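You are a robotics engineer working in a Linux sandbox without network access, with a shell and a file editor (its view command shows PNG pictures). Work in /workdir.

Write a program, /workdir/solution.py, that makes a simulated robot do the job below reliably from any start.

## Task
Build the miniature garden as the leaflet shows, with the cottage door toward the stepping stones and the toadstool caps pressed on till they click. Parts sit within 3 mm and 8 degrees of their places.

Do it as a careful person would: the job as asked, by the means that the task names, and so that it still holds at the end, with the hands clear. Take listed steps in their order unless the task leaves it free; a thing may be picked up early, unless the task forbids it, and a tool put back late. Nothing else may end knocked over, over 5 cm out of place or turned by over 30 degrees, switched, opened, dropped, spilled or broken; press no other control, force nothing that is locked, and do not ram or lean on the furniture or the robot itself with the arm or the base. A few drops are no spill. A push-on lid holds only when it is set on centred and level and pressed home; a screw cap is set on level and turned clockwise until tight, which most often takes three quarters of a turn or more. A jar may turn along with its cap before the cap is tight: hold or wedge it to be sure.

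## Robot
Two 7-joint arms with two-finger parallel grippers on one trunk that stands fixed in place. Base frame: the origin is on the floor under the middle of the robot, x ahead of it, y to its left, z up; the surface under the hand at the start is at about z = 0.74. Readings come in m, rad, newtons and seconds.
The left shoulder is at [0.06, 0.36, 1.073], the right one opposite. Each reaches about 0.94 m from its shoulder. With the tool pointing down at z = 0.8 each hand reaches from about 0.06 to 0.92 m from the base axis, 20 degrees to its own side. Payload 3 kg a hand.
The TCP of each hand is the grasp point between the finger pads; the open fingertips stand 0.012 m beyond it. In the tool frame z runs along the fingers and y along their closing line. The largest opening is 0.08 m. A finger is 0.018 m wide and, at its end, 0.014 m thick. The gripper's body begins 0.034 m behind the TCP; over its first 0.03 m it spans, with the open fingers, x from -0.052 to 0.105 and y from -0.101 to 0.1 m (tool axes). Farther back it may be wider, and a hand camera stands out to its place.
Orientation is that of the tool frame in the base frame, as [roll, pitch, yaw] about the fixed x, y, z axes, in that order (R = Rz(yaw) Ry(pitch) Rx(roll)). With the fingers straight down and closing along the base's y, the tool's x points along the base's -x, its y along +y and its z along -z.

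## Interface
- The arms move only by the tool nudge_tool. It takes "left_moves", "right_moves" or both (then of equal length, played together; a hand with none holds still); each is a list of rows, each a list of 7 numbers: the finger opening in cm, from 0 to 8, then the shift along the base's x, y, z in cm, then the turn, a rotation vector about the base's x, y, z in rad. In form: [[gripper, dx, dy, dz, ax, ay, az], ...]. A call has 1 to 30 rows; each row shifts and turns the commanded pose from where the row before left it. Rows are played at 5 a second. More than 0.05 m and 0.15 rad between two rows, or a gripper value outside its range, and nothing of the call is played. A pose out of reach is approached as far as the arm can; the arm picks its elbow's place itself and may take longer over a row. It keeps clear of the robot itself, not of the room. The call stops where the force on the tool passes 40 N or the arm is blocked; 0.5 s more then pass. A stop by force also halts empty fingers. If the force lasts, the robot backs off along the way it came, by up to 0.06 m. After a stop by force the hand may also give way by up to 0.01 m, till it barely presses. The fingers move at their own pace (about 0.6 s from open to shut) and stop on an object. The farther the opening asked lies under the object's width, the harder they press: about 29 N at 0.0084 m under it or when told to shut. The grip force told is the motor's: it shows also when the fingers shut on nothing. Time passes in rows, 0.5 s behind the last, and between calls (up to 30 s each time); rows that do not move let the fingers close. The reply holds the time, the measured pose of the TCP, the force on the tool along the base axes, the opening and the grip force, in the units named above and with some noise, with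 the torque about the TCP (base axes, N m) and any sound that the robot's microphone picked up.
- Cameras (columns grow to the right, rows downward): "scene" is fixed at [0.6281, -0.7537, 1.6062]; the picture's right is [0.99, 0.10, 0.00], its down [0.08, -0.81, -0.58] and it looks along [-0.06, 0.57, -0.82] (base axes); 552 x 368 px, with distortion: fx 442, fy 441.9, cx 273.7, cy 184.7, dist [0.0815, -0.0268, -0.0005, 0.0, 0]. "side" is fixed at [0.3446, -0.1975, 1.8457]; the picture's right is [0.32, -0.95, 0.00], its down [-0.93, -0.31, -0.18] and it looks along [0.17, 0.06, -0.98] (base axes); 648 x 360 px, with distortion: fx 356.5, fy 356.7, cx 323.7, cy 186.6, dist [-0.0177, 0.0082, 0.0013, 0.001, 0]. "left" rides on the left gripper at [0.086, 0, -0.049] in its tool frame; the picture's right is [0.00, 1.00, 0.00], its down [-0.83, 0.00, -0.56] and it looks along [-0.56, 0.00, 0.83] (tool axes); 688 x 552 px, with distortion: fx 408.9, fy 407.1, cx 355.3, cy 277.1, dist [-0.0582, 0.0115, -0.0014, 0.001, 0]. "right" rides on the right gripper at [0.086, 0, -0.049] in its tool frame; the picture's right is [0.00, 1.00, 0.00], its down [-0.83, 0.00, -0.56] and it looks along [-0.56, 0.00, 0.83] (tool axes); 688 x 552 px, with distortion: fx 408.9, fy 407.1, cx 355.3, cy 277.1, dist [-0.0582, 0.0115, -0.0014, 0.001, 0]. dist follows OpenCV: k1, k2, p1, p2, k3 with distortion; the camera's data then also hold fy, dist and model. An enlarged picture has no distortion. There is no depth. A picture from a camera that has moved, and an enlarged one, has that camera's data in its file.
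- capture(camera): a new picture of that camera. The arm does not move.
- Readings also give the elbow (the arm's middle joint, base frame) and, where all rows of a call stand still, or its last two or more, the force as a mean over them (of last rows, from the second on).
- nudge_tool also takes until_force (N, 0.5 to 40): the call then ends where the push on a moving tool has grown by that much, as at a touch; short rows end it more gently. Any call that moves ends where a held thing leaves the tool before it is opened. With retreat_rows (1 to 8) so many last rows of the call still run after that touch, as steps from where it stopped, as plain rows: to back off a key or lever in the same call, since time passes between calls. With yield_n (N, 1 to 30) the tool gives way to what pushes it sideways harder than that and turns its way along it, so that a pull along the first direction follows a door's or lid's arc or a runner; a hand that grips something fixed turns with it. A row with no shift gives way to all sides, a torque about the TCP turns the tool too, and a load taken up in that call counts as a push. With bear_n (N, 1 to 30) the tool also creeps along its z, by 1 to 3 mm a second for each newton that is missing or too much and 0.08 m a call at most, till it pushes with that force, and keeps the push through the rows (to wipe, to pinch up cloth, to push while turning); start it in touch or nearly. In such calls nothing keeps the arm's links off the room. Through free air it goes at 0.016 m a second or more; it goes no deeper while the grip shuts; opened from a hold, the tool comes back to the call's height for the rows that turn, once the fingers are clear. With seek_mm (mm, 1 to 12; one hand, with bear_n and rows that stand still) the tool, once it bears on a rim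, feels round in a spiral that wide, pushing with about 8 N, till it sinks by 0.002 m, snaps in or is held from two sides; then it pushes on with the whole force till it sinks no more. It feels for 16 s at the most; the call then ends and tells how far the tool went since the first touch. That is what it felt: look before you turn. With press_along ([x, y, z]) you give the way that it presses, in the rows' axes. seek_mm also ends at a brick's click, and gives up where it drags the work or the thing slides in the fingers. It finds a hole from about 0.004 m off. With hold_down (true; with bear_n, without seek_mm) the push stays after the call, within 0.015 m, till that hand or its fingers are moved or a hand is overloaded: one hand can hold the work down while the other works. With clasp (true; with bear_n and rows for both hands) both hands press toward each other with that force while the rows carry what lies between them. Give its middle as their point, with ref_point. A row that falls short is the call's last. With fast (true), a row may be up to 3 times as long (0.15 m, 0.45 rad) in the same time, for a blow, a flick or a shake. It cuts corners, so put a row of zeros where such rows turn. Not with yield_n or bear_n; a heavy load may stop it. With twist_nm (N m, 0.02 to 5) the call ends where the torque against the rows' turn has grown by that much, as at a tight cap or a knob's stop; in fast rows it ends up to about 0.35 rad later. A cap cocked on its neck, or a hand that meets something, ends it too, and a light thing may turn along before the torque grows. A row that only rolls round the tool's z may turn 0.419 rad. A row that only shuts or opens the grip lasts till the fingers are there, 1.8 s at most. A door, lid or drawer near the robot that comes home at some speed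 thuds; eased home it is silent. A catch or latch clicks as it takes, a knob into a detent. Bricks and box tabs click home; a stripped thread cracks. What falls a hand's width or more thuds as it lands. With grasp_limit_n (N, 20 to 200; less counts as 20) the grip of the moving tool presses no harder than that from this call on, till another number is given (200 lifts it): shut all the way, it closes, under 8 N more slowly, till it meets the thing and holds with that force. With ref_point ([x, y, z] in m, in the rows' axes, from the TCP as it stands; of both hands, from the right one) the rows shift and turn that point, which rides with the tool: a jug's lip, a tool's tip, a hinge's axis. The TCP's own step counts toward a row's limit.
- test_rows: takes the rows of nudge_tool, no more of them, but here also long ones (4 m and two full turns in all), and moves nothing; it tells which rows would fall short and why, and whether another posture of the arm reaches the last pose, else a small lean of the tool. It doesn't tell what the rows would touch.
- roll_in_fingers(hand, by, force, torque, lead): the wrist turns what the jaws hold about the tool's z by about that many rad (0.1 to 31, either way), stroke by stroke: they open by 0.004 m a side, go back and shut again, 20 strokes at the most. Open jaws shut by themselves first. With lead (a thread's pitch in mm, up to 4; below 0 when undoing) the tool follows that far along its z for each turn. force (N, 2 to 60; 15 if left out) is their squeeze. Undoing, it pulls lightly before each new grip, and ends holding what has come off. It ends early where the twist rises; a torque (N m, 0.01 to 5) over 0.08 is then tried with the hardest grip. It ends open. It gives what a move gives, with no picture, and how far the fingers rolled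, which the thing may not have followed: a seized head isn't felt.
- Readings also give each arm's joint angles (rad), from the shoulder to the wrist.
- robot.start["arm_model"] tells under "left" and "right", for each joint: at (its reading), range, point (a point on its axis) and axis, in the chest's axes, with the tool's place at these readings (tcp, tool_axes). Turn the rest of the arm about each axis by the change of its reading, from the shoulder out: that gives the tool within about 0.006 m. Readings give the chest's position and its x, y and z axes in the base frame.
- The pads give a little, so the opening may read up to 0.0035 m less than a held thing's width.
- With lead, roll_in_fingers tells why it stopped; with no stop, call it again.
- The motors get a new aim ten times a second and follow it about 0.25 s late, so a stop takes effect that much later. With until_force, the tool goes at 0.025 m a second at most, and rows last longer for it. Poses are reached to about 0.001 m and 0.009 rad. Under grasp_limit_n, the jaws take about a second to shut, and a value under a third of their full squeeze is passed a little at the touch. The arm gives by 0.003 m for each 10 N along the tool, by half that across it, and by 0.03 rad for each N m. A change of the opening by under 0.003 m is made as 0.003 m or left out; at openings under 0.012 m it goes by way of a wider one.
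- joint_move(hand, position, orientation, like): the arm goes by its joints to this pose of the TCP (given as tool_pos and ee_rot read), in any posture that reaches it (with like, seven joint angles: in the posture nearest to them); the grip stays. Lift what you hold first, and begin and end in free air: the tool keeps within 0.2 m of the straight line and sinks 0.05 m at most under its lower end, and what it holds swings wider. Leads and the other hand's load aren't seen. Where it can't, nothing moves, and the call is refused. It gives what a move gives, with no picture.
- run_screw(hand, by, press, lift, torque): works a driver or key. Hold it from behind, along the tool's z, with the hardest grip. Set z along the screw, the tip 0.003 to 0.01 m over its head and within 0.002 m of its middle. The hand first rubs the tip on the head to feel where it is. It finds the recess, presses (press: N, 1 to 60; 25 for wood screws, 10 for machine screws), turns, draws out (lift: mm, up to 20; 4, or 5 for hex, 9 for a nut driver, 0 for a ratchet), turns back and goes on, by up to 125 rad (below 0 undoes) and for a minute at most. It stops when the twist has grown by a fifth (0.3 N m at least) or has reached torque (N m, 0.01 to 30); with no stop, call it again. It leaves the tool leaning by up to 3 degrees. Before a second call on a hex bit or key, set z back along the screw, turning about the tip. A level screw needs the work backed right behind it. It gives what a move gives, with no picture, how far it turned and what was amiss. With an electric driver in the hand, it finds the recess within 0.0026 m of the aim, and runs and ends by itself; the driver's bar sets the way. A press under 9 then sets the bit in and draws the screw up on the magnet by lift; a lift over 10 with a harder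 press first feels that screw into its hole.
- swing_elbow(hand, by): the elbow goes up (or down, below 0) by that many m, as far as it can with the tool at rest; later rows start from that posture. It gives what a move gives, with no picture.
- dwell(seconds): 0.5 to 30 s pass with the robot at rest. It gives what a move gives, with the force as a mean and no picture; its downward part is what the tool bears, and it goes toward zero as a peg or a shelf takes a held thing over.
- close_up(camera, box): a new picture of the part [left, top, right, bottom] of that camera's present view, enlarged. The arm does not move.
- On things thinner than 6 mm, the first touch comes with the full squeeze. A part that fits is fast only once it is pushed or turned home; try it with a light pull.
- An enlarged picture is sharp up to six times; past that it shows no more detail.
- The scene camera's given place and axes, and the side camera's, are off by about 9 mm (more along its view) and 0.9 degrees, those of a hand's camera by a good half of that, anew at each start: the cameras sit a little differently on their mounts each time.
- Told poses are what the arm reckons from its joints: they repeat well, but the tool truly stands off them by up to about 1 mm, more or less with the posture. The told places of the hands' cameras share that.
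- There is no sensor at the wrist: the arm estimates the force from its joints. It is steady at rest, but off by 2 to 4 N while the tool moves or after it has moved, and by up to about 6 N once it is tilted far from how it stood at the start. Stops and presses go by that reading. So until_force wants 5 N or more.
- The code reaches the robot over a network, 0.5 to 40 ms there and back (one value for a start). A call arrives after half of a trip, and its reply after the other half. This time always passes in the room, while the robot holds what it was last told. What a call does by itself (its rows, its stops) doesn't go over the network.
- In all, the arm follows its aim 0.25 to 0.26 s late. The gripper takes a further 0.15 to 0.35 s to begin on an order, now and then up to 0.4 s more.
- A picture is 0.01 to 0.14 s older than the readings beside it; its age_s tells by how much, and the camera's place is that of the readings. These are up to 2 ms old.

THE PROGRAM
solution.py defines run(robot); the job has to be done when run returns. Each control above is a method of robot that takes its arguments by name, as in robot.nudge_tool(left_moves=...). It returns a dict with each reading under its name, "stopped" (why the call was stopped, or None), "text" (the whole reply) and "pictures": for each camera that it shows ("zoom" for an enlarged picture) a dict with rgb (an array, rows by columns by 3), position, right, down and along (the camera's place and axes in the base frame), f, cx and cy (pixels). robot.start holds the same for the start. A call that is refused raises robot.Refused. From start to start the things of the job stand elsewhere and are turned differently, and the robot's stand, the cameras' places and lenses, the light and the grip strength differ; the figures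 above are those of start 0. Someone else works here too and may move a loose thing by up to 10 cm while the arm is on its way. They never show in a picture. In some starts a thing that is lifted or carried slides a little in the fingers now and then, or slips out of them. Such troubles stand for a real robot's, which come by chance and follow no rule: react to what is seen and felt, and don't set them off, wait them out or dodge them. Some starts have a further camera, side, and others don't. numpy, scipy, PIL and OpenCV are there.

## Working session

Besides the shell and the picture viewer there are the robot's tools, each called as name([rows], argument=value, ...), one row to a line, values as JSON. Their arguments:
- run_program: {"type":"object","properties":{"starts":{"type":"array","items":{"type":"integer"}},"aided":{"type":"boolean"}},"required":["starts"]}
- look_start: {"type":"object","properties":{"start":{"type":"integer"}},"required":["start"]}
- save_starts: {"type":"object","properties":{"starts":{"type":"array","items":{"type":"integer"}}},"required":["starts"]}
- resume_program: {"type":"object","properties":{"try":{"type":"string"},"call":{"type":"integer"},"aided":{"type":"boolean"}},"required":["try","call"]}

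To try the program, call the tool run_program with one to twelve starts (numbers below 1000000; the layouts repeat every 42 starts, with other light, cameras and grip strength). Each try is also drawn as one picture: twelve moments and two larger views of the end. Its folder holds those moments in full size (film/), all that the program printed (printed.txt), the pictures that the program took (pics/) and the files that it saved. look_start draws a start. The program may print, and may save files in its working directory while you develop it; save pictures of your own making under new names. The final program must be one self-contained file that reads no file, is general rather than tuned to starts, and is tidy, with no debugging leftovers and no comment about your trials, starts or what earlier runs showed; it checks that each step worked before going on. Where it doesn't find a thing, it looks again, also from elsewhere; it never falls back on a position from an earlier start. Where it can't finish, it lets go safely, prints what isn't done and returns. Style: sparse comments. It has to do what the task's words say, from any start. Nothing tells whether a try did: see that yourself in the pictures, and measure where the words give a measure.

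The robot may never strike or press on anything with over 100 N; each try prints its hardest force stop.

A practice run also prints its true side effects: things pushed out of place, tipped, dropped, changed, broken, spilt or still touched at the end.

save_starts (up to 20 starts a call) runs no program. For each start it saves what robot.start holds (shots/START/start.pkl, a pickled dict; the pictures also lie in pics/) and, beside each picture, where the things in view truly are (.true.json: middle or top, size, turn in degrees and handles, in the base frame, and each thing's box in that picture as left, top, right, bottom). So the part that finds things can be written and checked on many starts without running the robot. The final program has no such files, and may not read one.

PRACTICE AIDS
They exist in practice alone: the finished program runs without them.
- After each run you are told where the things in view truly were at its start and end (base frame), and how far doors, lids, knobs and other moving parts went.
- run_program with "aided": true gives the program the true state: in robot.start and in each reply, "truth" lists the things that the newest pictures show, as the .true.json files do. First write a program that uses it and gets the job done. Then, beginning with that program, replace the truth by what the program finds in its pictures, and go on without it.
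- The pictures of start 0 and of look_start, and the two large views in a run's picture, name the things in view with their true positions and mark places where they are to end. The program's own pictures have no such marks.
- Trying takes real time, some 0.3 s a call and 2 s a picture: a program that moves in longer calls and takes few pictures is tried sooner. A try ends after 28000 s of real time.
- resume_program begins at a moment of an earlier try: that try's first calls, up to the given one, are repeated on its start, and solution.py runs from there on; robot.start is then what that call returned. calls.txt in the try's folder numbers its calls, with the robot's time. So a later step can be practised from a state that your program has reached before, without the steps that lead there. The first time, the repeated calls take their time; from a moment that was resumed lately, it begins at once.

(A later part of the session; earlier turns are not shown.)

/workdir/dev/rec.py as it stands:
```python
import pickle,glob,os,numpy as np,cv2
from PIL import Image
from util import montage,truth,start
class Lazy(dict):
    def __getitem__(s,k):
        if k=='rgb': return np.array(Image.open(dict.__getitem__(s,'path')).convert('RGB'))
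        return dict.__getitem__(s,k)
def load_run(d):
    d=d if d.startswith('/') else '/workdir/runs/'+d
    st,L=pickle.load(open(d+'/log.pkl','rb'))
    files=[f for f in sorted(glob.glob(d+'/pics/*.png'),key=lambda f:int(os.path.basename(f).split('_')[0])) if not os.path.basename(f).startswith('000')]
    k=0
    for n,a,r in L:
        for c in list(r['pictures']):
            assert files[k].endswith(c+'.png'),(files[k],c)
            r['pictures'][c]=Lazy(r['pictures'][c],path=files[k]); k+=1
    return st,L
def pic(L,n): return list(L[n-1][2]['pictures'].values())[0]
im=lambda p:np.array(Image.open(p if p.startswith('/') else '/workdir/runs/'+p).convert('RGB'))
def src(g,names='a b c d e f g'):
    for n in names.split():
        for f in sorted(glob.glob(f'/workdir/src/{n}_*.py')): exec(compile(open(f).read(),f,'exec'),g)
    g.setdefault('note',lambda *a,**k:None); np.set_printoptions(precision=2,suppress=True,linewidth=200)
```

run_program(starts=[52,53,43,44,45,47,55,56,57,58,59,60], aided=true)

```text
start 52: the program ran to its end; ended at 636 s after 349 calls; force stops 0; side effects: none; picture: runs/020_start52/film.png
truly, at the start (base frame, m): garden base middle [0.512, 0.042, 0.752], turned -53.0 degrees; cottage middle [0.751, 0.115, 0.766], turned 149.0 degrees; footbridge middle [0.736, -0.052, 0.758], turned 22.0 degrees; picket fence middle [0.593, -0.338, 0.758], turned -7.0 degrees; picket fence middle [0.754, -0.282, 0.758], turned 105.0 degrees; fir trunk middle [0.72, 0.191, 0.774], turned -123.0 degrees; toadstool stem middle [0.687, 0.098, 0.757], turned 82.0 degrees; toadstool stem middle [0.804, -0.244, 0.757], turned -6.0 degrees; lamp post middle [0.839, 0.2, 0.773], turned -87.0 degrees; cottage roof middle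 [0.741, 0.292, 0.755], turned -159.0 degrees; chimney middle [0.701, 0.025, 0.759], turned -7.0 degrees; lower fir tier middle [0.647, 0.251, 0.752], turned -97.0 degrees; fir top middle [0.823, -0.012, 0.761], turned 119.0 degrees; toadstool cap middle [0.741, -0.418, 0.749], turned 33.0 degrees; toadstool cap middle [0.717, -0.181, 0.749], turned -24.0 degrees; spout middle [0.61, 0.445, 0.754], turned -90.0 degrees
truly, at the end (base frame, m): garden base middle [0.512, 0.042, 0.752], turned -53.0 degrees; cottage middle [0.532, 0.081, 0.776], turned -53.0 degrees; footbridge middle [0.502, -0.01, 0.768], turned 127.0 degrees; picket fence middle [0.407, 0.072, 0.768], turned 127.0 degrees; picket fence middle [0.62, 0.007, 0.768], turned -53.0 degrees; fir trunk middle [0.492, 0.144, 0.784], turned -136.0 degrees; toadstool stem middle [0.565, 0.008, 0.767], turned 134.0 degrees; toadstool stem middle [0.445, 0.106, 0.767], turned -19.0 degrees; lamp post middle [0.559, -0.054, 0.783], turned -145.0 degrees; cottage roof middle [0.531, 0.081, 0.81], turned 127.0 degrees; chimney middle [0.531, 0.081, 0.829], turned -53.0 degrees; lower fir tier middle [0.491, 0.144, 0.792], turned -102.0 degrees; fir top middle [0.492, 0.144, 0.825], turned -73.0 degrees; toadstool cap middle [0.565, 0.008, 0.788], turned 100.0 degrees; toadstool cap middle [0.445, 0.106, 0.788], turned -47.0 degrees; plant cup middle [0.685, 0.452, 0.773], turned -90.0 degrees
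The garden is built.
VERDICT ok 0 [1.39 0.   2.  ]
real time 1124 cpu 104

start 53: the program ran to its end; ended at 647 s after 348 calls; force stops 0; side effects: none; picture: runs/020_start53/film.png
truly, at the start (base frame, m): garden base middle [0.653, -0.109, 0.752], turned -174.0 degrees; cottage middle [0.577, 0.064, 0.766], turned -72.0 degrees; footbridge middle [0.538, -0.471, 0.758], turned -71.0 degrees; picket fence middle [0.641, -0.39, 0.758], turned 68.0 degrees; picket fence middle [0.47, -0.119, 0.758], turned 94.0 degrees; fir trunk middle [0.674, 0.1, 0.774], turned -76.0 degrees; toadstool stem middle [0.712, -0.256, 0.757], turned -88.0 degrees; toadstool stem middle [0.696, -0.351, 0.757], turned -91.0 degrees; lamp post middle [0.624, 0.123, 0.773], turned -123.0 degrees; cottage roof middle [0.624, 0.194, 0.755], turned -115.0 degrees; chimney middle [0.407, 0.083, 0.759], turned -114.0 degrees; lower fir tier middle [0.424, 0.001, 0.752], turned 47.0 degrees; fir top middle [0.605, 0.309, 0.761], turned -164.0 degrees; toadstool cap middle [0.761, -0.425, 0.749], turned 144.0 degrees; toadstool cap middle [0.842, -0.428, 0.749], turned -149.0 degrees; plant cup middle [0.635, 0.402, 0.773], turned -90.0 degrees
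truly, at the end (base frame, m): garden base middle [0.653, -0.109, 0.752], turned -174.0 degrees; cottage middle [0.678, -0.146, 0.776], turned -174.0 degrees; footbridge middle [0.614, -0.072, 0.768], turned -174.0 degrees; picket fence middle [0.569, -0.185, 0.768], turned 6.0 degrees; picket fence middle [0.734, -0.034, 0.768], turned 6.0 degrees; fir trunk middle [0.752, -0.144, 0.784], turned -99.0 degrees; toadstool stem middle [0.598, -0.137, 0.767], turned 174.0 degrees; toadstool stem middle [0.744, -0.084, 0.767], turned -20.0 degrees; lamp post middle [0.548, -0.1, 0.783], turned -174.0 degrees; cottage roof middle [0.678, -0.147, 0.81], turned 6.0 degrees; chimney middle [0.678, -0.147, 0.829], turned -174.0 degrees; lower fir tier middle [0.752, -0.143, 0.792], turned 37.0 degrees; fir top middle [0.752, -0.144, 0.825], turned 36.0 degrees; toadstool cap middle [0.744, -0.084, 0.788], turned -140.0 degrees; toadstool cap middle [0.598, -0.137, 0.788], turned -122.0 degrees; middle slate middle [0.623, 0.6, 0.745], turned -90.0 degrees
The garden is built.
VERDICT ok 0 [1.23 0.   0.  ]
real time 1133 cpu 113

start 43: the program ran to its end; ended at 590 s after 318 calls; force stops 0; side effects: none; picture: runs/020_start43/film.png
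truly, at the start (base frame, m): garden base middle [0.518, -0.123, 0.752], turned -8.0 degrees; cottage middle [0.542, 0.046, 0.766], turned -27.0 degrees; footbridge middle [0.763, -0.392, 0.758], turned 104.0 degrees; picket fence middle [0.678, -0.359, 0.758], turned -64.0 degrees; picket fence middle [0.583, -0.564, 0.758], turned -158.0 degrees; fir trunk middle [0.709, -0.003, 0.774], turned -112.0 degrees; toadstool stem middle [0.95, -0.371, 0.757], turned -146.0 degrees; toadstool stem middle [0.536, -0.366, 0.757], turned 120.0 degrees; lamp post middle [0.638, 0.09, 0.773], turned -78.0 degrees; cottage roof middle [0.452, 0.042, 0.755], turned -81.0 degrees; chimney middle [0.374, 0.122, 0.759], turned -167.0 degrees; lower fir tier middle [0.729, 0.224, 0.752], turned -41.0 degrees; fir top middle [0.629, 0.181, 0.761], turned 133.0 degrees; toadstool cap middle [0.466, -0.333, 0.749], turned -45.0 degrees; toadstool cap middle [0.647, -0.271, 0.749], turned -164.0 degrees; spout middle [0.56, 0.345, 0.754], turned -90.0 degrees
truly, at the end (base frame, m): garden base middle [0.519, -0.123, 0.752], turned -8.0 degrees; cottage middle [0.504, -0.081, 0.776], turned -7.0 degrees; footbridge middle [0.548, -0.167, 0.768], turned 172.0 degrees; picket fence middle [0.422, -0.176, 0.768], turned -7.0 degrees; picket fence middle [0.619, -0.071, 0.768], turned 172.0 degrees; fir trunk middle [0.431, -0.066, 0.784], turned -135.0 degrees; toadstool stem middle [0.95, -0.371, 0.757], turned -146.0 degrees; toadstool stem middle [0.425, -0.126, 0.767], turned 167.0 degrees; lamp post middle [0.619, -0.157, 0.783], turned -98.0 degrees; cottage roof middle [0.504, -0.081, 0.81], turned -7.0 degrees; chimney middle [0.504, -0.081, 0.829], turned 83.0 degrees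; lower fir tier middle [0.431, -0.066, 0.792], turned -96.0 degrees; fir top middle [0.431, -0.066, 0.825], turned 122.0 degrees; toadstool cap middle [0.466, -0.333, 0.749], turned -45.0 degrees; toadstool cap middle [0.647, -0.271, 0.749], turned -164.0 degrees; middle slate middle [0.623, 0.55, 0.745], turned -90.0 degrees
Trying again: the toadstool stem cannot be grasped.
Trying again: the toadstool stem cannot be grasped.
Trying again: the toadstool stem cannot be grasped.
Trying again: the toadstool stem cannot be grasped.
Trying again: the toadstool stem cannot be grasped.
Trying again: the toadstool stem cannot be grasped.
Trying again: the toadstool stem cannot be grasped.
Trying again: the toadstool stem cannot be grasped.
Trying again: the toadstool stem cannot be grasped.
Trying again: the toadstool stem cannot be grasped.
Trying again: the toadstool stem cannot be grasped.
Trying again: the toadstool stem cannot be grasped.
Trying again: the toadstool stem cannot be grasped.
Trying again: the toadstool stem cannot be grasped.
Trying again: the toadstool stem cannot be grasped.
Trying again: the toadstool stem cannot be grasped.
Stopped: too many attempts have failed.
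Not done: toadstool stem, toadstool cap, toadstool cap
VERDICT ['toadstool stem [155.   0.   0.]', 'toadstool cap [212.  38.   0.]', 'toadstool cap [175.  38.   0.]'] 3 [1.34 0.   1.  ]
real time 1047 cpu 163

start 44: the program ran to its end; ended at 644 s after 344 calls; force stops 0; side effects: none; picture: runs/020_start44/film.png
truly, at the start (base frame, m): garden base middle [0.661, -0.161, 0.752], turned -174.0 degrees; cottage middle [0.705, 0.039, 0.766], turned -58.0 degrees; footbridge middle [0.591, -0.363, 0.758], turned 141.0 degrees; picket fence middle [0.702, -0.371, 0.758], turned -2.0 degrees; picket fence middle [0.448, -0.06, 0.758], turned 115.0 degrees; fir trunk middle [0.524, 0.071, 0.774], turned -107.0 degrees; toadstool stem middle [0.496, -0.487, 0.757], turned -31.0 degrees; toadstool stem middle [0.504, -0.429, 0.757], turned -140.0 degrees; lamp post middle [0.772, 0.164, 0.773], turned -120.0 degrees; cottage roof middle [0.701, 0.213, 0.755], turned -100.0 degrees; chimney middle [0.689, 0.101, 0.759], turned 122.0 degrees; lower fir tier middle [0.507, 0.13, 0.752], turned 86.0 degrees; fir top middle [0.343, 0.137, 0.761], turned 87.0 degrees; toadstool cap middle [0.7, -0.565, 0.749], turned 147.0 degrees; toadstool cap middle [0.676, -0.48, 0.749], turned 40.0 degrees; spout middle [0.56, 0.345, 0.754], turned -90.0 degrees
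truly, at the end (base frame, m): garden base middle [0.661, -0.161, 0.752], turned -174.0 degrees; cottage middle [0.686, -0.199, 0.776], turned -174.0 degrees; footbridge middle [0.621, -0.125, 0.768], turned 6.0 degrees; picket fence middle [0.576, -0.237, 0.768], turned 7.0 degrees; picket fence middle [0.74, -0.086, 0.768], turned 6.0 degrees; fir trunk middle [0.76, -0.196, 0.784], turned -135.0 degrees; toadstool stem middle [0.75, -0.136, 0.767], turned 180.0 degrees; toadstool stem middle [0.606, -0.19, 0.767], turned 91.0 degrees; lamp post middle [0.555, -0.153, 0.783], turned -174.0 degrees; cottage roof middle [0.686, -0.199, 0.81], turned 7.0 degrees; chimney middle [0.686, -0.199, 0.829], turned 97.0 degrees; lower fir tier middle [0.76, -0.196, 0.792], turned 58.0 degrees; fir top middle [0.76, -0.196, 0.825], turned 26.0 degrees; toadstool cap middle [0.75, -0.136, 0.788], turned -127.0 degrees; toadstool cap middle [0.606, -0.19, 0.788], turned 81.0 degrees; middle slate middle [0.623, 0.55, 0.745], turned -90.0 degrees
The garden is built.
VERDICT ok 0 [1.63 0.   1.  ]
real time 1129 cpu 104

start 45: the program ran to its end; ended at 645 s after 344 calls; force stops 0; side effects: none; picture: runs/020_start45/film.png
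truly, at the start (base frame, m): garden base middle [0.517, -0.08, 0.752], turned -2.0 degrees; cottage middle [0.651, 0.157, 0.766], turned 57.0 degrees; footbridge middle [0.757, -0.266, 0.758], turned -117.0 degrees; picket fence middle [0.407, -0.286, 0.758], turned 90.0 degrees; picket fence middle [0.732, -0.153, 0.758], turned 160.0 degrees; fir trunk middle [0.818, -0.078, 0.774], turned -65.0 degrees; toadstool stem middle [0.844, -0.501, 0.757], turned -23.0 degrees; toadstool stem middle [0.516, -0.283, 0.757], turned 150.0 degrees; lamp post middle [0.807, 0.142, 0.773], turned -121.0 degrees; cottage roof middle [0.484, 0.183, 0.755], turned 16.0 degrees; chimney middle [0.762, 0.022, 0.759], turned -51.0 degrees; lower fir tier middle [0.648, -0.236, 0.752], turned -28.0 degrees; fir top middle [0.527, 0.059, 0.761], turned 48.0 degrees; toadstool cap middle [0.604, -0.395, 0.749], turned -138.0 degrees; toadstool cap middle [0.791, -0.526, 0.749], turned 163.0 degrees; plant cup middle [0.685, 0.352, 0.773], turned -90.0 degrees
truly, at the end (base frame, m): garden base middle [0.518, -0.08, 0.752], turned -2.0 degrees; cottage middle [0.499, -0.04, 0.776], turned -2.0 degrees; footbridge middle [0.551, -0.122, 0.768], turned -2.0 degrees; picket fence middle [0.427, -0.143, 0.768], turned 178.0 degrees; picket fence middle [0.612, -0.018, 0.768], turned -2.0 degrees; fir trunk middle [0.425, -0.032, 0.784], turned -106.0 degrees; toadstool stem middle [0.577, -0.061, 0.767], turned 120.0 degrees; toadstool stem middle [0.425, -0.092, 0.767], turned -13.0 degrees; lamp post middle [0.621, -0.105, 0.783], turned -92.0 degrees; cottage roof middle [0.499, -0.04, 0.81], turned -2.0 degrees; chimney middle [0.499, -0.04, 0.829], turned -2.0 degrees; lower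 fir tier middle [0.424, -0.032, 0.792], turned -11.0 degrees; fir top middle [0.424, -0.032, 0.825], turned 58.0 degrees; toadstool cap middle [0.577, -0.061, 0.788], turned -120.0 degrees; toadstool cap middle [0.425, -0.092, 0.788], turned -134.0 degrees; largest slate middle [0.59, 0.535, 0.745], turned -90.0 degrees
The garden is built.
VERDICT ok 0 [1.65 0.   0.  ]
real time 1131 cpu 101

start 47: the program ran to its end; ended at 647 s after 351 calls; force stops 0; side effects: none; picture: runs/020_start47/film.png
truly, at the start (base frame, m): garden base middle [0.655, -0.08, 0.752], turned -90.0 degrees; cottage middle [0.674, 0.168, 0.766], turned -158.0 degrees; footbridge middle [0.728, -0.357, 0.758], turned -33.0 degrees; picket fence middle [0.469, -0.242, 0.758], turned 50.0 degrees; picket fence middle [0.553, -0.297, 0.758], turned 169.0 degrees; fir trunk middle [0.574, 0.121, 0.774], turned -116.0 degrees; toadstool stem middle [0.506, -0.086, 0.757], turned -164.0 degrees; toadstool stem middle [0.772, -0.482, 0.757], turned 30.0 degrees; lamp post middle [0.797, 0.165, 0.773], turned -113.0 degrees; cottage roof middle [0.453, 0.156, 0.755], turned -111.0 degrees; chimney middle [0.512, 0.039, 0.759], turned 43.0 degrees; lower fir tier middle [0.687, 0.319, 0.752], turned 124.0 degrees; fir top middle [0.756, 0.093, 0.761], turned -104.0 degrees; toadstool cap middle [0.703, -0.28, 0.749], turned -16.0 degrees; toadstool cap middle [0.721, -0.42, 0.749], turned 1.0 degrees; spout middle [0.61, 0.395, 0.754], turned -90.0 degrees
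truly, at the end (base frame, m): garden base middle [0.655, -0.08, 0.752], turned -90.0 degrees; cottage middle [0.695, -0.06, 0.776], turned -90.0 degrees; footbridge middle [0.616, -0.115, 0.768], turned 90.0 degrees; picket fence middle [0.721, -0.172, 0.768], turned 90.0 degrees; picket fence middle [0.589, 0.008, 0.768], turned -90.0 degrees; fir trunk middle [0.701, 0.014, 0.784], turned -121.0 degrees; toadstool stem middle [0.678, -0.138, 0.767], turned -89.0 degrees; toadstool stem middle [0.64, 0.012, 0.767], turned -4.0 degrees; lamp post middle [0.635, -0.184, 0.783], turned -90.0 degrees; cottage roof middle [0.695, -0.06, 0.81], turned 90.0 degrees; chimney middle [0.696, -0.06, 0.829], turned 0.0 degrees; lower fir tier middle [0.701, 0.014, 0.792], turned 118.0 degrees; fir top middle [0.7, 0.014, 0.825], turned -149.0 degrees; toadstool cap middle [0.678, -0.138, 0.788], turned -50.0 degrees; toadstool cap middle [0.64, 0.012, 0.788], turned -32.0 degrees; largest slate middle [0.59, 0.585, 0.745], turned -90.0 degrees
The garden is built.
VERDICT ok 0 [1. 0. 0.]
real time 1141 cpu 118

start 55: the program ran to its end; ended at 686 s after 380 calls; force stops 0; side effects: none; picture: runs/020_start55/film.png
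truly, at the start (base frame, m): garden base middle [0.426, -0.052, 0.752], turned 36.0 degrees; cottage middle [0.5, 0.162, 0.766], turned 133.0 degrees; footbridge middle [0.545, -0.258, 0.758], turned -50.0 degrees; picket fence middle [0.689, -0.021, 0.758], turned 175.0 degrees; picket fence middle [0.68, -0.277, 0.758], turned -125.0 degrees; fir trunk middle [0.562, 0.159, 0.774], turned -122.0 degrees; toadstool stem middle [0.766, -0.088, 0.757], turned 152.0 degrees; toadstool stem middle [0.488, -0.288, 0.757], turned -7.0 degrees; lamp post middle [0.731, 0.229, 0.773], turned -95.0 degrees; cottage roof middle [0.701, 0.064, 0.755], turned 26.0 degrees; chimney middle [0.763, 0.252, 0.759], turned 8.0 degrees; lower fir tier middle [0.655, 0.274, 0.752], turned 58.0 degrees; fir top middle [0.477, 0.358, 0.761], turned -46.0 degrees; toadstool cap middle [0.76, -0.005, 0.749], turned 177.0 degrees; toadstool cap middle [0.636, -0.079, 0.749], turned 93.0 degrees; spout middle [0.56, 0.445, 0.754], turned -90.0 degrees
truly, at the end (base frame, m): garden base middle [0.426, -0.052, 0.752], turned 36.0 degrees; cottage middle [0.386, -0.032, 0.776], turned 36.0 degrees; footbridge middle [0.478, -0.063, 0.768], turned -144.0 degrees; picket fence middle [0.394, -0.158, 0.768], turned 36.0 degrees; picket fence middle [0.461, 0.056, 0.768], turned 37.0 degrees; fir trunk middle [0.324, -0.071, 0.784], turned -151.0 degrees; toadstool stem middle [0.46, 0.0, 0.767], turned -65.0 degrees; toadstool stem middle [0.361, -0.118, 0.767], turned -127.0 degrees; lamp post middle [0.522, -0.006, 0.783], turned -142.0 degrees; cottage roof middle [0.387, -0.032, 0.81], turned 36.0 degrees; chimney middle [0.387, -0.032, 0.829], turned -144.0 degrees; lower fir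 tier middle [0.324, -0.071, 0.792], turned -32.0 degrees; fir top middle [0.324, -0.071, 0.825], turned -134.0 degrees; toadstool cap middle [0.46, 0.0, 0.788], turned -168.0 degrees; toadstool cap middle [0.361, -0.118, 0.788], turned 79.0 degrees; plant cup middle [0.635, 0.452, 0.773], turned -90.0 degrees
Trying again: the left arm was stopped: stopped in row 4 (left hand): the held thing left the tool; the commanded pose is now the measured one.
The garden is built.
VERDICT ok 0 [1.06 0.   2.  ]
real time 1098 cpu 100

start 56: the program ran to its end; ended at 648 s after 351 calls; force stops 0; side effects: none; picture: runs/020_start56/film.png
truly, at the start (base frame, m): garden base middle [0.605, 0.02, 0.752], turned -90.0 degrees; cottage middle [0.395, 0.066, 0.766], turned -154.0 degrees; footbridge middle [0.731, -0.286, 0.758], turned 171.0 degrees; picket fence middle [0.653, -0.264, 0.758], turned -133.0 degrees; picket fence middle [0.492, -0.172, 0.758], turned 37.0 degrees; fir trunk middle [0.576, 0.199, 0.774], turned -61.0 degrees; toadstool stem middle [0.81, -0.274, 0.757], turned -29.0 degrees; toadstool stem middle [0.565, -0.26, 0.757], turned -113.0 degrees; lamp post middle [0.653, 0.293, 0.773], turned -66.0 degrees; cottage roof middle [0.349, 0.214, 0.755], turned -23.0 degrees; chimney middle [0.657, 0.257, 0.759], turned 122.0 degrees; lower fir tier middle [0.526, 0.273, 0.752], turned -131.0 degrees; fir top middle [0.739, -0.078, 0.761], turned -46.0 degrees; toadstool cap middle [0.677, -0.194, 0.749], turned 102.0 degrees; toadstool cap middle [0.539, -0.338, 0.749], turned 103.0 degrees; leaflet middle [0.904, 0.015, 0.873], turned -87.0 degrees
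truly, at the end (base frame, m): garden base middle [0.605, 0.02, 0.752], turned -90.0 degrees; cottage middle [0.646, 0.04, 0.776], turned -90.0 degrees; footbridge middle [0.565, -0.015, 0.768], turned -89.0 degrees; picket fence middle [0.539, 0.108, 0.768], turned -90.0 degrees; picket fence middle [0.671, -0.073, 0.768], turned 90.0 degrees; fir trunk middle [0.651, 0.114, 0.784], turned -62.0 degrees; toadstool stem middle [0.59, 0.112, 0.767], turned -79.0 degrees; toadstool stem middle [0.628, -0.038, 0.767], turned -159.0 degrees; lamp post middle [0.586, -0.084, 0.783], turned -90.0 degrees; cottage roof middle [0.646, 0.039, 0.81], turned 90.0 degrees; chimney middle [0.646, 0.039, 0.829], turned 90.0 degrees; lower fir tier middle [0.651, 0.114, 0.792], turned -149.0 degrees; fir top middle [0.651, 0.114, 0.825], turned -160.0 degrees; toadstool cap middle [0.59, 0.112, 0.788], turned 35.0 degrees; toadstool cap middle [0.628, -0.038, 0.788], turned 133.0 degrees; plant cup middle [0.635, 0.502, 0.773], turned -90.0 degrees
Trying again: the fir top is not where it was.
The garden is built.
VERDICT ok 0 [1.41 0.   1.  ]
real time 1141 cpu 110

start 57: the program ran to its end; ended at 731 s after 377 calls; force stops 0; side effects: none; picture: runs/020_start57/film.png
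truly, at the start (base frame, m): garden base middle [0.593, 0.02, 0.752], turned 100.0 degrees; cottage middle [0.422, 0.349, 0.766], turned 174.0 degrees; footbridge middle [0.871, -0.247, 0.758], turned 35.0 degrees; picket fence middle [0.751, 0.022, 0.758], turned -179.0 degrees; picket fence middle [0.395, 0.001, 0.758], turned -120.0 degrees; fir trunk middle [0.538, 0.208, 0.774], turned -94.0 degrees; toadstool stem middle [0.681, -0.3, 0.757], turned -30.0 degrees; toadstool stem middle [0.575, -0.375, 0.757], turned -114.0 degrees; lamp post middle [0.724, 0.325, 0.773], turned -103.0 degrees; cottage roof middle [0.856, 0.348, 0.755], turned 66.0 degrees; chimney middle [0.363, 0.155, 0.759], turned 132.0 degrees; lower fir tier middle [0.591, 0.295, 0.752], turned -166.0 degrees; fir top middle [0.7, 0.211, 0.761], turned -47.0 degrees; toadstool cap middle [0.746, -0.164, 0.749], turned 49.0 degrees; toadstool cap middle [0.499, -0.272, 0.749], turned -104.0 degrees; leaflet middle [0.911, 0.03, 0.873], turned -91.0 degrees
truly, at the end (base frame, m): garden base middle [0.594, 0.02, 0.752], turned 100.0 degrees; cottage middle [0.557, -0.006, 0.776], turned 99.0 degrees; footbridge middle [0.627, 0.061, 0.768], turned 100.0 degrees; picket fence middle [0.513, 0.099, 0.768], turned 99.0 degrees; picket fence middle [0.673, -0.056, 0.768], turned 99.0 degrees; fir trunk middle [0.565, -0.081, 0.784], turned -115.0 degrees; toadstool stem middle [0.623, -0.069, 0.767], turned 116.0 degrees; toadstool stem middle [0.562, 0.073, 0.767], turned 41.0 degrees; lamp post middle [0.596, 0.125, 0.783], turned -80.0 degrees; cottage roof middle [0.557, -0.006, 0.81], turned 99.0 degrees; chimney middle [0.556, -0.006, 0.829], turned -172.0 degrees; lower fir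 tier middle [0.564, -0.082, 0.792], turned 148.0 degrees; fir top middle [0.565, -0.081, 0.825], turned 170.0 degrees; toadstool cap middle [0.623, -0.069, 0.788], turned 40.0 degrees; toadstool cap middle [0.562, 0.073, 0.788], turned -109.0 degrees; plant cup middle [0.635, 0.502, 0.773], turned -90.0 degrees
The garden is built.
VERDICT ok 0 [2.58 0.   2.  ]
real time 1276 cpu 166

start 58: the program ran to its end; ended at 622 s after 340 calls; force stops 0; side effects: none; picture: runs/020_start58/film.png
truly, at the start (base frame, m): garden base middle [0.536, 0.016, 0.752], turned -170.0 degrees; cottage middle [0.69, 0.351, 0.766], turned 116.0 degrees; footbridge middle [0.785, -0.259, 0.758], turned 1.0 degrees; picket fence middle [0.724, -0.093, 0.758], turned 59.0 degrees; picket fence middle [0.554, -0.319, 0.758], turned 125.0 degrees; fir trunk middle [0.628, 0.181, 0.774], turned -79.0 degrees; toadstool stem middle [0.49, -0.186, 0.757], turned 34.0 degrees; toadstool stem middle [0.614, -0.163, 0.757], turned 57.0 degrees; lamp post middle [0.706, 0.212, 0.773], turned -110.0 degrees; cottage roof middle [0.78, 0.054, 0.755], turned 126.0 degrees; chimney middle [0.605, 0.395, 0.759], turned -139.0 degrees; lower fir tier middle [0.806, 0.295, 0.752], turned -103.0 degrees; fir top middle [0.497, 0.177, 0.761], turned 50.0 degrees; toadstool cap middle [0.562, -0.148, 0.749], turned 3.0 degrees; toadstool cap middle [0.81, -0.04, 0.749], turned -79.0 degrees; spout middle [0.61, 0.445, 0.754], turned -90.0 degrees
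truly, at the end (base frame, m): garden base middle [0.536, 0.016, 0.752], turned -170.0 degrees; cottage middle [0.563, -0.019, 0.776], turned -170.0 degrees; footbridge middle [0.494, 0.049, 0.768], turned 11.0 degrees; picket fence middle [0.457, -0.065, 0.768], turned -170.0 degrees; picket fence middle [0.611, 0.097, 0.768], turned -170.0 degrees; fir trunk middle [0.637, -0.011, 0.784], turned -88.0 degrees; toadstool stem middle [0.624, 0.047, 0.767], turned 80.0 degrees; toadstool stem middle [0.482, -0.016, 0.767], turned 32.0 degrees; lamp post middle [0.43, 0.017, 0.783], turned -169.0 degrees; cottage roof middle [0.563, -0.019, 0.81], turned 10.0 degrees; chimney middle [0.563, -0.019, 0.829], turned -170.0 degrees; lower fir tier middle [0.637, -0.011, 0.792], turned -139.0 degrees; fir top middle [0.637, -0.011, 0.825], turned 51.0 degrees; toadstool cap middle [0.624, 0.047, 0.788], turned 33.0 degrees; toadstool cap middle [0.482, -0.016, 0.788], turned -114.0 degrees; plant cup middle [0.685, 0.452, 0.773], turned -90.0 degrees
The garden is built.
VERDICT ok 0 [1.17 0.   1.  ]
real time 1086 cpu 96

start 59: the program ran to its end; ended at 613 s after 339 calls; force stops 0; side effects: none; picture: runs/020_start59/film.png
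truly, at the start (base frame, m): garden base middle [0.537, -0.07, 0.752], turned -85.0 degrees; cottage middle [0.704, -0.096, 0.766], turned -65.0 degrees; footbridge middle [0.601, -0.438, 0.758], turned 65.0 degrees; picket fence middle [0.572, -0.317, 0.758], turned 149.0 degrees; picket fence middle [0.703, -0.273, 0.758], turned 73.0 degrees; fir trunk middle [0.728, 0.037, 0.774], turned -76.0 degrees; toadstool stem middle [0.778, -0.177, 0.757], turned 109.0 degrees; toadstool stem middle [0.798, -0.284, 0.757], turned 48.0 degrees; lamp post middle [0.633, 0.291, 0.773], turned -111.0 degrees; cottage roof middle [0.837, 0.246, 0.755], turned -30.0 degrees; chimney middle [0.726, 0.099, 0.759], turned 164.0 degrees; lower fir tier middle [0.599, 0.359, 0.752], turned 105.0 degrees; fir top middle [0.445, 0.177, 0.761], turned 135.0 degrees; toadstool cap middle [0.441, -0.294, 0.749], turned 139.0 degrees; toadstool cap middle [0.706, -0.412, 0.749], turned 110.0 degrees; plant cup middle [0.635, 0.452, 0.773], turned -90.0 degrees
truly, at the end (base frame, m): garden base middle [0.537, -0.07, 0.752], turned -85.0 degrees; cottage middle [0.575, -0.046, 0.776], turned -85.0 degrees; footbridge middle [0.5, -0.109, 0.768], turned 95.0 degrees; picket fence middle [0.611, -0.156, 0.768], turned -84.0 degrees; picket fence middle [0.464, 0.012, 0.768], turned 95.0 degrees; fir trunk middle [0.574, 0.028, 0.784], turned -81.0 degrees; toadstool stem middle [0.565, -0.126, 0.767], turned 145.0 degrees; toadstool stem middle [0.514, 0.021, 0.767], turned 9.0 degrees; lamp post middle [0.527, -0.176, 0.783], turned -175.0 degrees; cottage roof middle [0.575, -0.046, 0.81], turned -85.0 degrees; chimney middle [0.574, -0.046, 0.829], turned 95.0 degrees; lower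 fir tier middle [0.573, 0.028, 0.792], turned 116.0 degrees; fir top middle [0.573, 0.028, 0.825], turned 125.0 degrees; toadstool cap middle [0.565, -0.126, 0.788], turned 130.0 degrees; toadstool cap middle [0.514, 0.021, 0.788], turned 75.0 degrees; plant cup middle [0.635, 0.452, 0.773], turned -90.0 degrees
The garden is built.
VERDICT ok 0 [1.25 0.   1.  ]
real time 1100 cpu 103

start 60: the program ran to its end; ended at 729 s after 374 calls; force stops 0; side effects: none; picture: runs/020_start60/film.png
truly, at the start (base frame, m): garden base middle [0.542, -0.128, 0.752], turned -95.0 degrees; cottage middle [0.577, 0.057, 0.766], turned -49.0 degrees; footbridge middle [0.804, -0.159, 0.758], turned 96.0 degrees; picket fence middle [0.707, -0.065, 0.758], turned 168.0 degrees; picket fence middle [0.716, -0.129, 0.758], turned 62.0 degrees; fir trunk middle [0.742, 0.051, 0.774], turned -93.0 degrees; toadstool stem middle [0.714, 0.004, 0.757], turned -138.0 degrees; toadstool stem middle [0.756, 0.089, 0.757], turned -144.0 degrees; lamp post middle [0.774, 0.207, 0.773], turned -78.0 degrees; cottage roof middle [0.474, 0.188, 0.755], turned 81.0 degrees; chimney middle [0.543, 0.369, 0.759], turned 66.0 degrees; lower fir tier middle [0.635, 0.286, 0.752], turned 2.0 degrees; fir top middle [0.702, 0.153, 0.761], turned 77.0 degrees; toadstool cap middle [0.784, -0.263, 0.749], turned -6.0 degrees; toadstool cap middle [0.513, -0.306, 0.749], turned -41.0 degrees; spout middle [0.61, 0.395, 0.754], turned -90.0 degrees
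truly, at the end (base frame, m): garden base middle [0.542, -0.128, 0.752], turned -95.0 degrees; cottage middle [0.584, -0.111, 0.776], turned -95.0 degrees; footbridge middle [0.499, -0.159, 0.768], turned 85.0 degrees; picket fence middle [0.599, -0.226, 0.768], turned 85.0 degrees; picket fence middle [0.485, -0.034, 0.768], turned 85.0 degrees; fir trunk middle [0.595, -0.039, 0.784], turned -104.0 degrees; toadstool stem middle [0.536, -0.035, 0.767], turned 40.0 degrees; toadstool stem middle [0.558, -0.188, 0.767], turned -88.0 degrees; lamp post middle [0.513, -0.229, 0.783], turned 175.0 degrees; cottage roof middle [0.584, -0.111, 0.81], turned 84.0 degrees; chimney middle [0.585, -0.112, 0.829], turned -96.0 degrees; lower fir tier middle [0.594, -0.039, 0.792], turned -65.0 degrees; fir top middle [0.594, -0.039, 0.825], turned 64.0 degrees; toadstool cap middle [0.536, -0.035, 0.788], turned 133.0 degrees; toadstool cap middle [0.558, -0.188, 0.788], turned -56.0 degrees; largest slate middle [0.59, 0.585, 0.745], turned -90.0 degrees
The garden is built.
VERDICT ok 0 [1.48 0.   1.  ]
real time 1205 cpu 138
```

```bash
cd /workdir; ls; ls runs 2>/dev/null | tail -30; wc -l src/*.py; cat dev/build.py; cat dev/replay.py
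```

```text
dev
pics
runs
shots
solution.py
src
start0
015_start17
015_start2
015_start5
016_start15
016_start16
016_start42
016_start46
016_start48
016_start49
016_start50
016_start51
016_start52
016_start53
016_start54
016_start61
017_start53
018_start53
019_start53
020_start43
020_start44
020_start45
020_start47
020_start52
020_start53
020_start55
020_start56
020_start57
020_start58
020_start59
020_start60
   141 src/a_geom.py
   177 src/b_kit.py
   236 src/c_view.py
   314 src/d_arm.py
   208 src/e_plan.py
   271 src/f_find.py
   196 src/g_world.py
   594 src/h_job.py
  2137 total
import sys,glob,re,ast
src=''.join(open(f).read() for f in sorted(glob.glob('/workdir/src/*.py')))
if 'final' in sys.argv:
    lines=src.split('\n'); drop=set()
    for n in ast.walk(ast.parse(src)):
        if isinstance(n,ast.Expr) and isinstance(n.value,ast.Call) and getattr(n.value.func,'id','')=='note': drop|=set(range(n.lineno-1,n.end_lineno))
    src='\n'.join(l for i,l in enumerate(lines) if i not in drop)
else:
    src+=open('/workdir/dev/shim.py').read()
    for f in sys.argv[1:]: src+=open(f).read()
compile(src,'solution.py','exec')
open('/workdir/solution.py','w').write(src); print(len(src.split('\n')),'lines')
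# offline replay of a recorded survey
from rec import *
src(globals(),'a b c d e f g h'); KINDS=list(dict.fromkeys(k for k,_,_ in STEPS))
import sys,time
def load_world(run):
    d=pickle.load(open(f'/workdir/runs/{run}/world.pkl','rb')); w=World(); K={k.name:k for k in KINDS}
    w.__dict__.update(d); w.parts=[Part(K[n],T) for n,T,s in d['parts']]
    if not isinstance(w.clutter,list): w.clutter=[]
    if w.mat.shape!=Ground.XY.shape[:2]: w.mat=np.pad(w.mat,((0,0),(0,Ground.XY.shape[1]-w.mat.shape[1])))
    return w
def job_of(run):
    st,L=load_run(run)
    class R: start=st
    j=Job(R); j.world=load_world(run)
    for a in j.arms: a.aim=a.tool=a.rest
    return j
def resurvey(run,verbose=False):
    st,L=load_run(run); V={'right':[],'left':[]}
    for n,a,r in L:
        if n=='capture' and len(V[a['camera']])<9: V[a['camera']].append(r['pictures'][a['camera']])
        if len(V['left'])==9: break
    class R: start=st
    j=Job(R)
    def mk(arm,p):
        v=View(p); v.tool=v.told@inv(LENS); v.blockers=[(fingers_shape(80,5),v.tool)]; return v
    j.overlook=lambda arm,*a: [mk(arm,V[arm.side].pop(0)) for _ in range(4)]
    j.watch=lambda arm,*a: [mk(arm,V[arm.side].pop(0))] if V[arm.side] else []
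    j.survey(); return j
if __name__=='__main__':
    for run in sys.argv[1:]:
        def note(*w,**k):
            if w[0] in('calibrated','leaflet'): print(*[round(float(x),2) if isinstance(x,(float,np.floating)) else x for x in w],end=' | ')
        t=time.time(); j=resurvey(run); w=j.world; s=int(run.split('start')[1])
        miss=[(t_['name'],t_['centre'][:2]) for t_ in truth(s) if any(t_['name']==k.name for k in KINDS) and not any(p.kind.name==t_['name'] and norm(p.T[:2,3]-np.array(t_['centre'][:2])*1000)<4 for p in w.parts)]
        print('\n  =>',run,len(w.parts),miss,[len(c) for c in w.clutter],round(time.time()-t))
        pickle.dump({**vars(w),"parts":[(p.kind.name,p.T,p.step) for p in w.parts]},open(f'/workdir/runs/{run}/world.pkl','wb'))
def cached(run):
    V,d=pickle.load(open(f'/workdir/runs/{run}/sv.pkl','rb')); w=World(); w.__dict__.update(d); views=[]
    for rgb,valid,f,c,told,T in V:
        v=View.__new__(View); v.rgb,v.valid,v.f,v.centre,v.told,v.T=rgb,valid,f,c,told,T; v.size=np.array(rgb.shape[1::-1]); v.blockers=[(fingers_shape(80,1.0),told@inv(LENS))]; views.append(v)
    return w,views
def true_parts(s):
    K={k.name:k for k in KINDS}
    return [Part(K[t['name']],pose((*np.array(t['centre'][:2])*1000,740),yaw=rad(t['yaw']))) for t in truth(s) if t['name'] in K]
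import re
def mounts(run):
    out={}; base0=None
    for l in open(f'/workdir/runs/{run}/notes.txt'):
        if ' calibrated ' in l:
            side=l.split()[2]; v=[np.array(x.split(),float) for x in re.findall(r'\[([^\]]*)\]',l)]
            off=np.r_[0,0,740-v[0][2]] if base0 is None else base0-v[0]
            if base0 is None: base0=v[0]+off
            out[side]=(pose(v[1],turn(v[2]/1000)),off)
    return out
def views_of(run,calls,L=None):
    L=L or load_run(run)[1]; M=mounts(run); V=[]
    for n in calls:
        name,k,r=L[n-1]
        if name in('capture','close_up') and k['camera'] in M:
            v=View(pic(L,n),*M[k['camera']]); v.tool=v.told@inv(LENS); v.blockers=[(fingers_shape(next(x[2][k['camera']+'_opening'] for x in L[:n][::-1] if k['camera']+'_opening' in x[2])*1000,1.0),v.tool)]; V.append(v)
    return V
def world_at(run,step):
    w=load_world(run)
    for s in range(step):
        p=w.loose(STEPS[s][0])[0]; p.T=w.seat(s); p.step=s
    w.parts.remove(w.loose(STEPS[step][0])[-1]); return w
def draw(v,kind,T,pad=50,scale=3):
    c=v.project(carry(T,kind.shape.middle)); r=kind.shape.radius*v.f/norm(T[:3,3]-v.eye)*1.6
    k=150/r; M=np.array([[k,0,150-k*c[0]],[0,k,150-k*c[1]]]); i=cv2.warpAffine(v.rgb,M,(300,300),flags=cv2.INTER_CUBIC)
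    for q in v.project(carry(T,kind.edges(carry(inv(T),v.eye))[0]))[::2]: cv2.circle(i,tuple((q*k+M[:,2]).round().astype(int).tolist()),1,(255,0,255),-1)
    return i[::-1,::-1]
```

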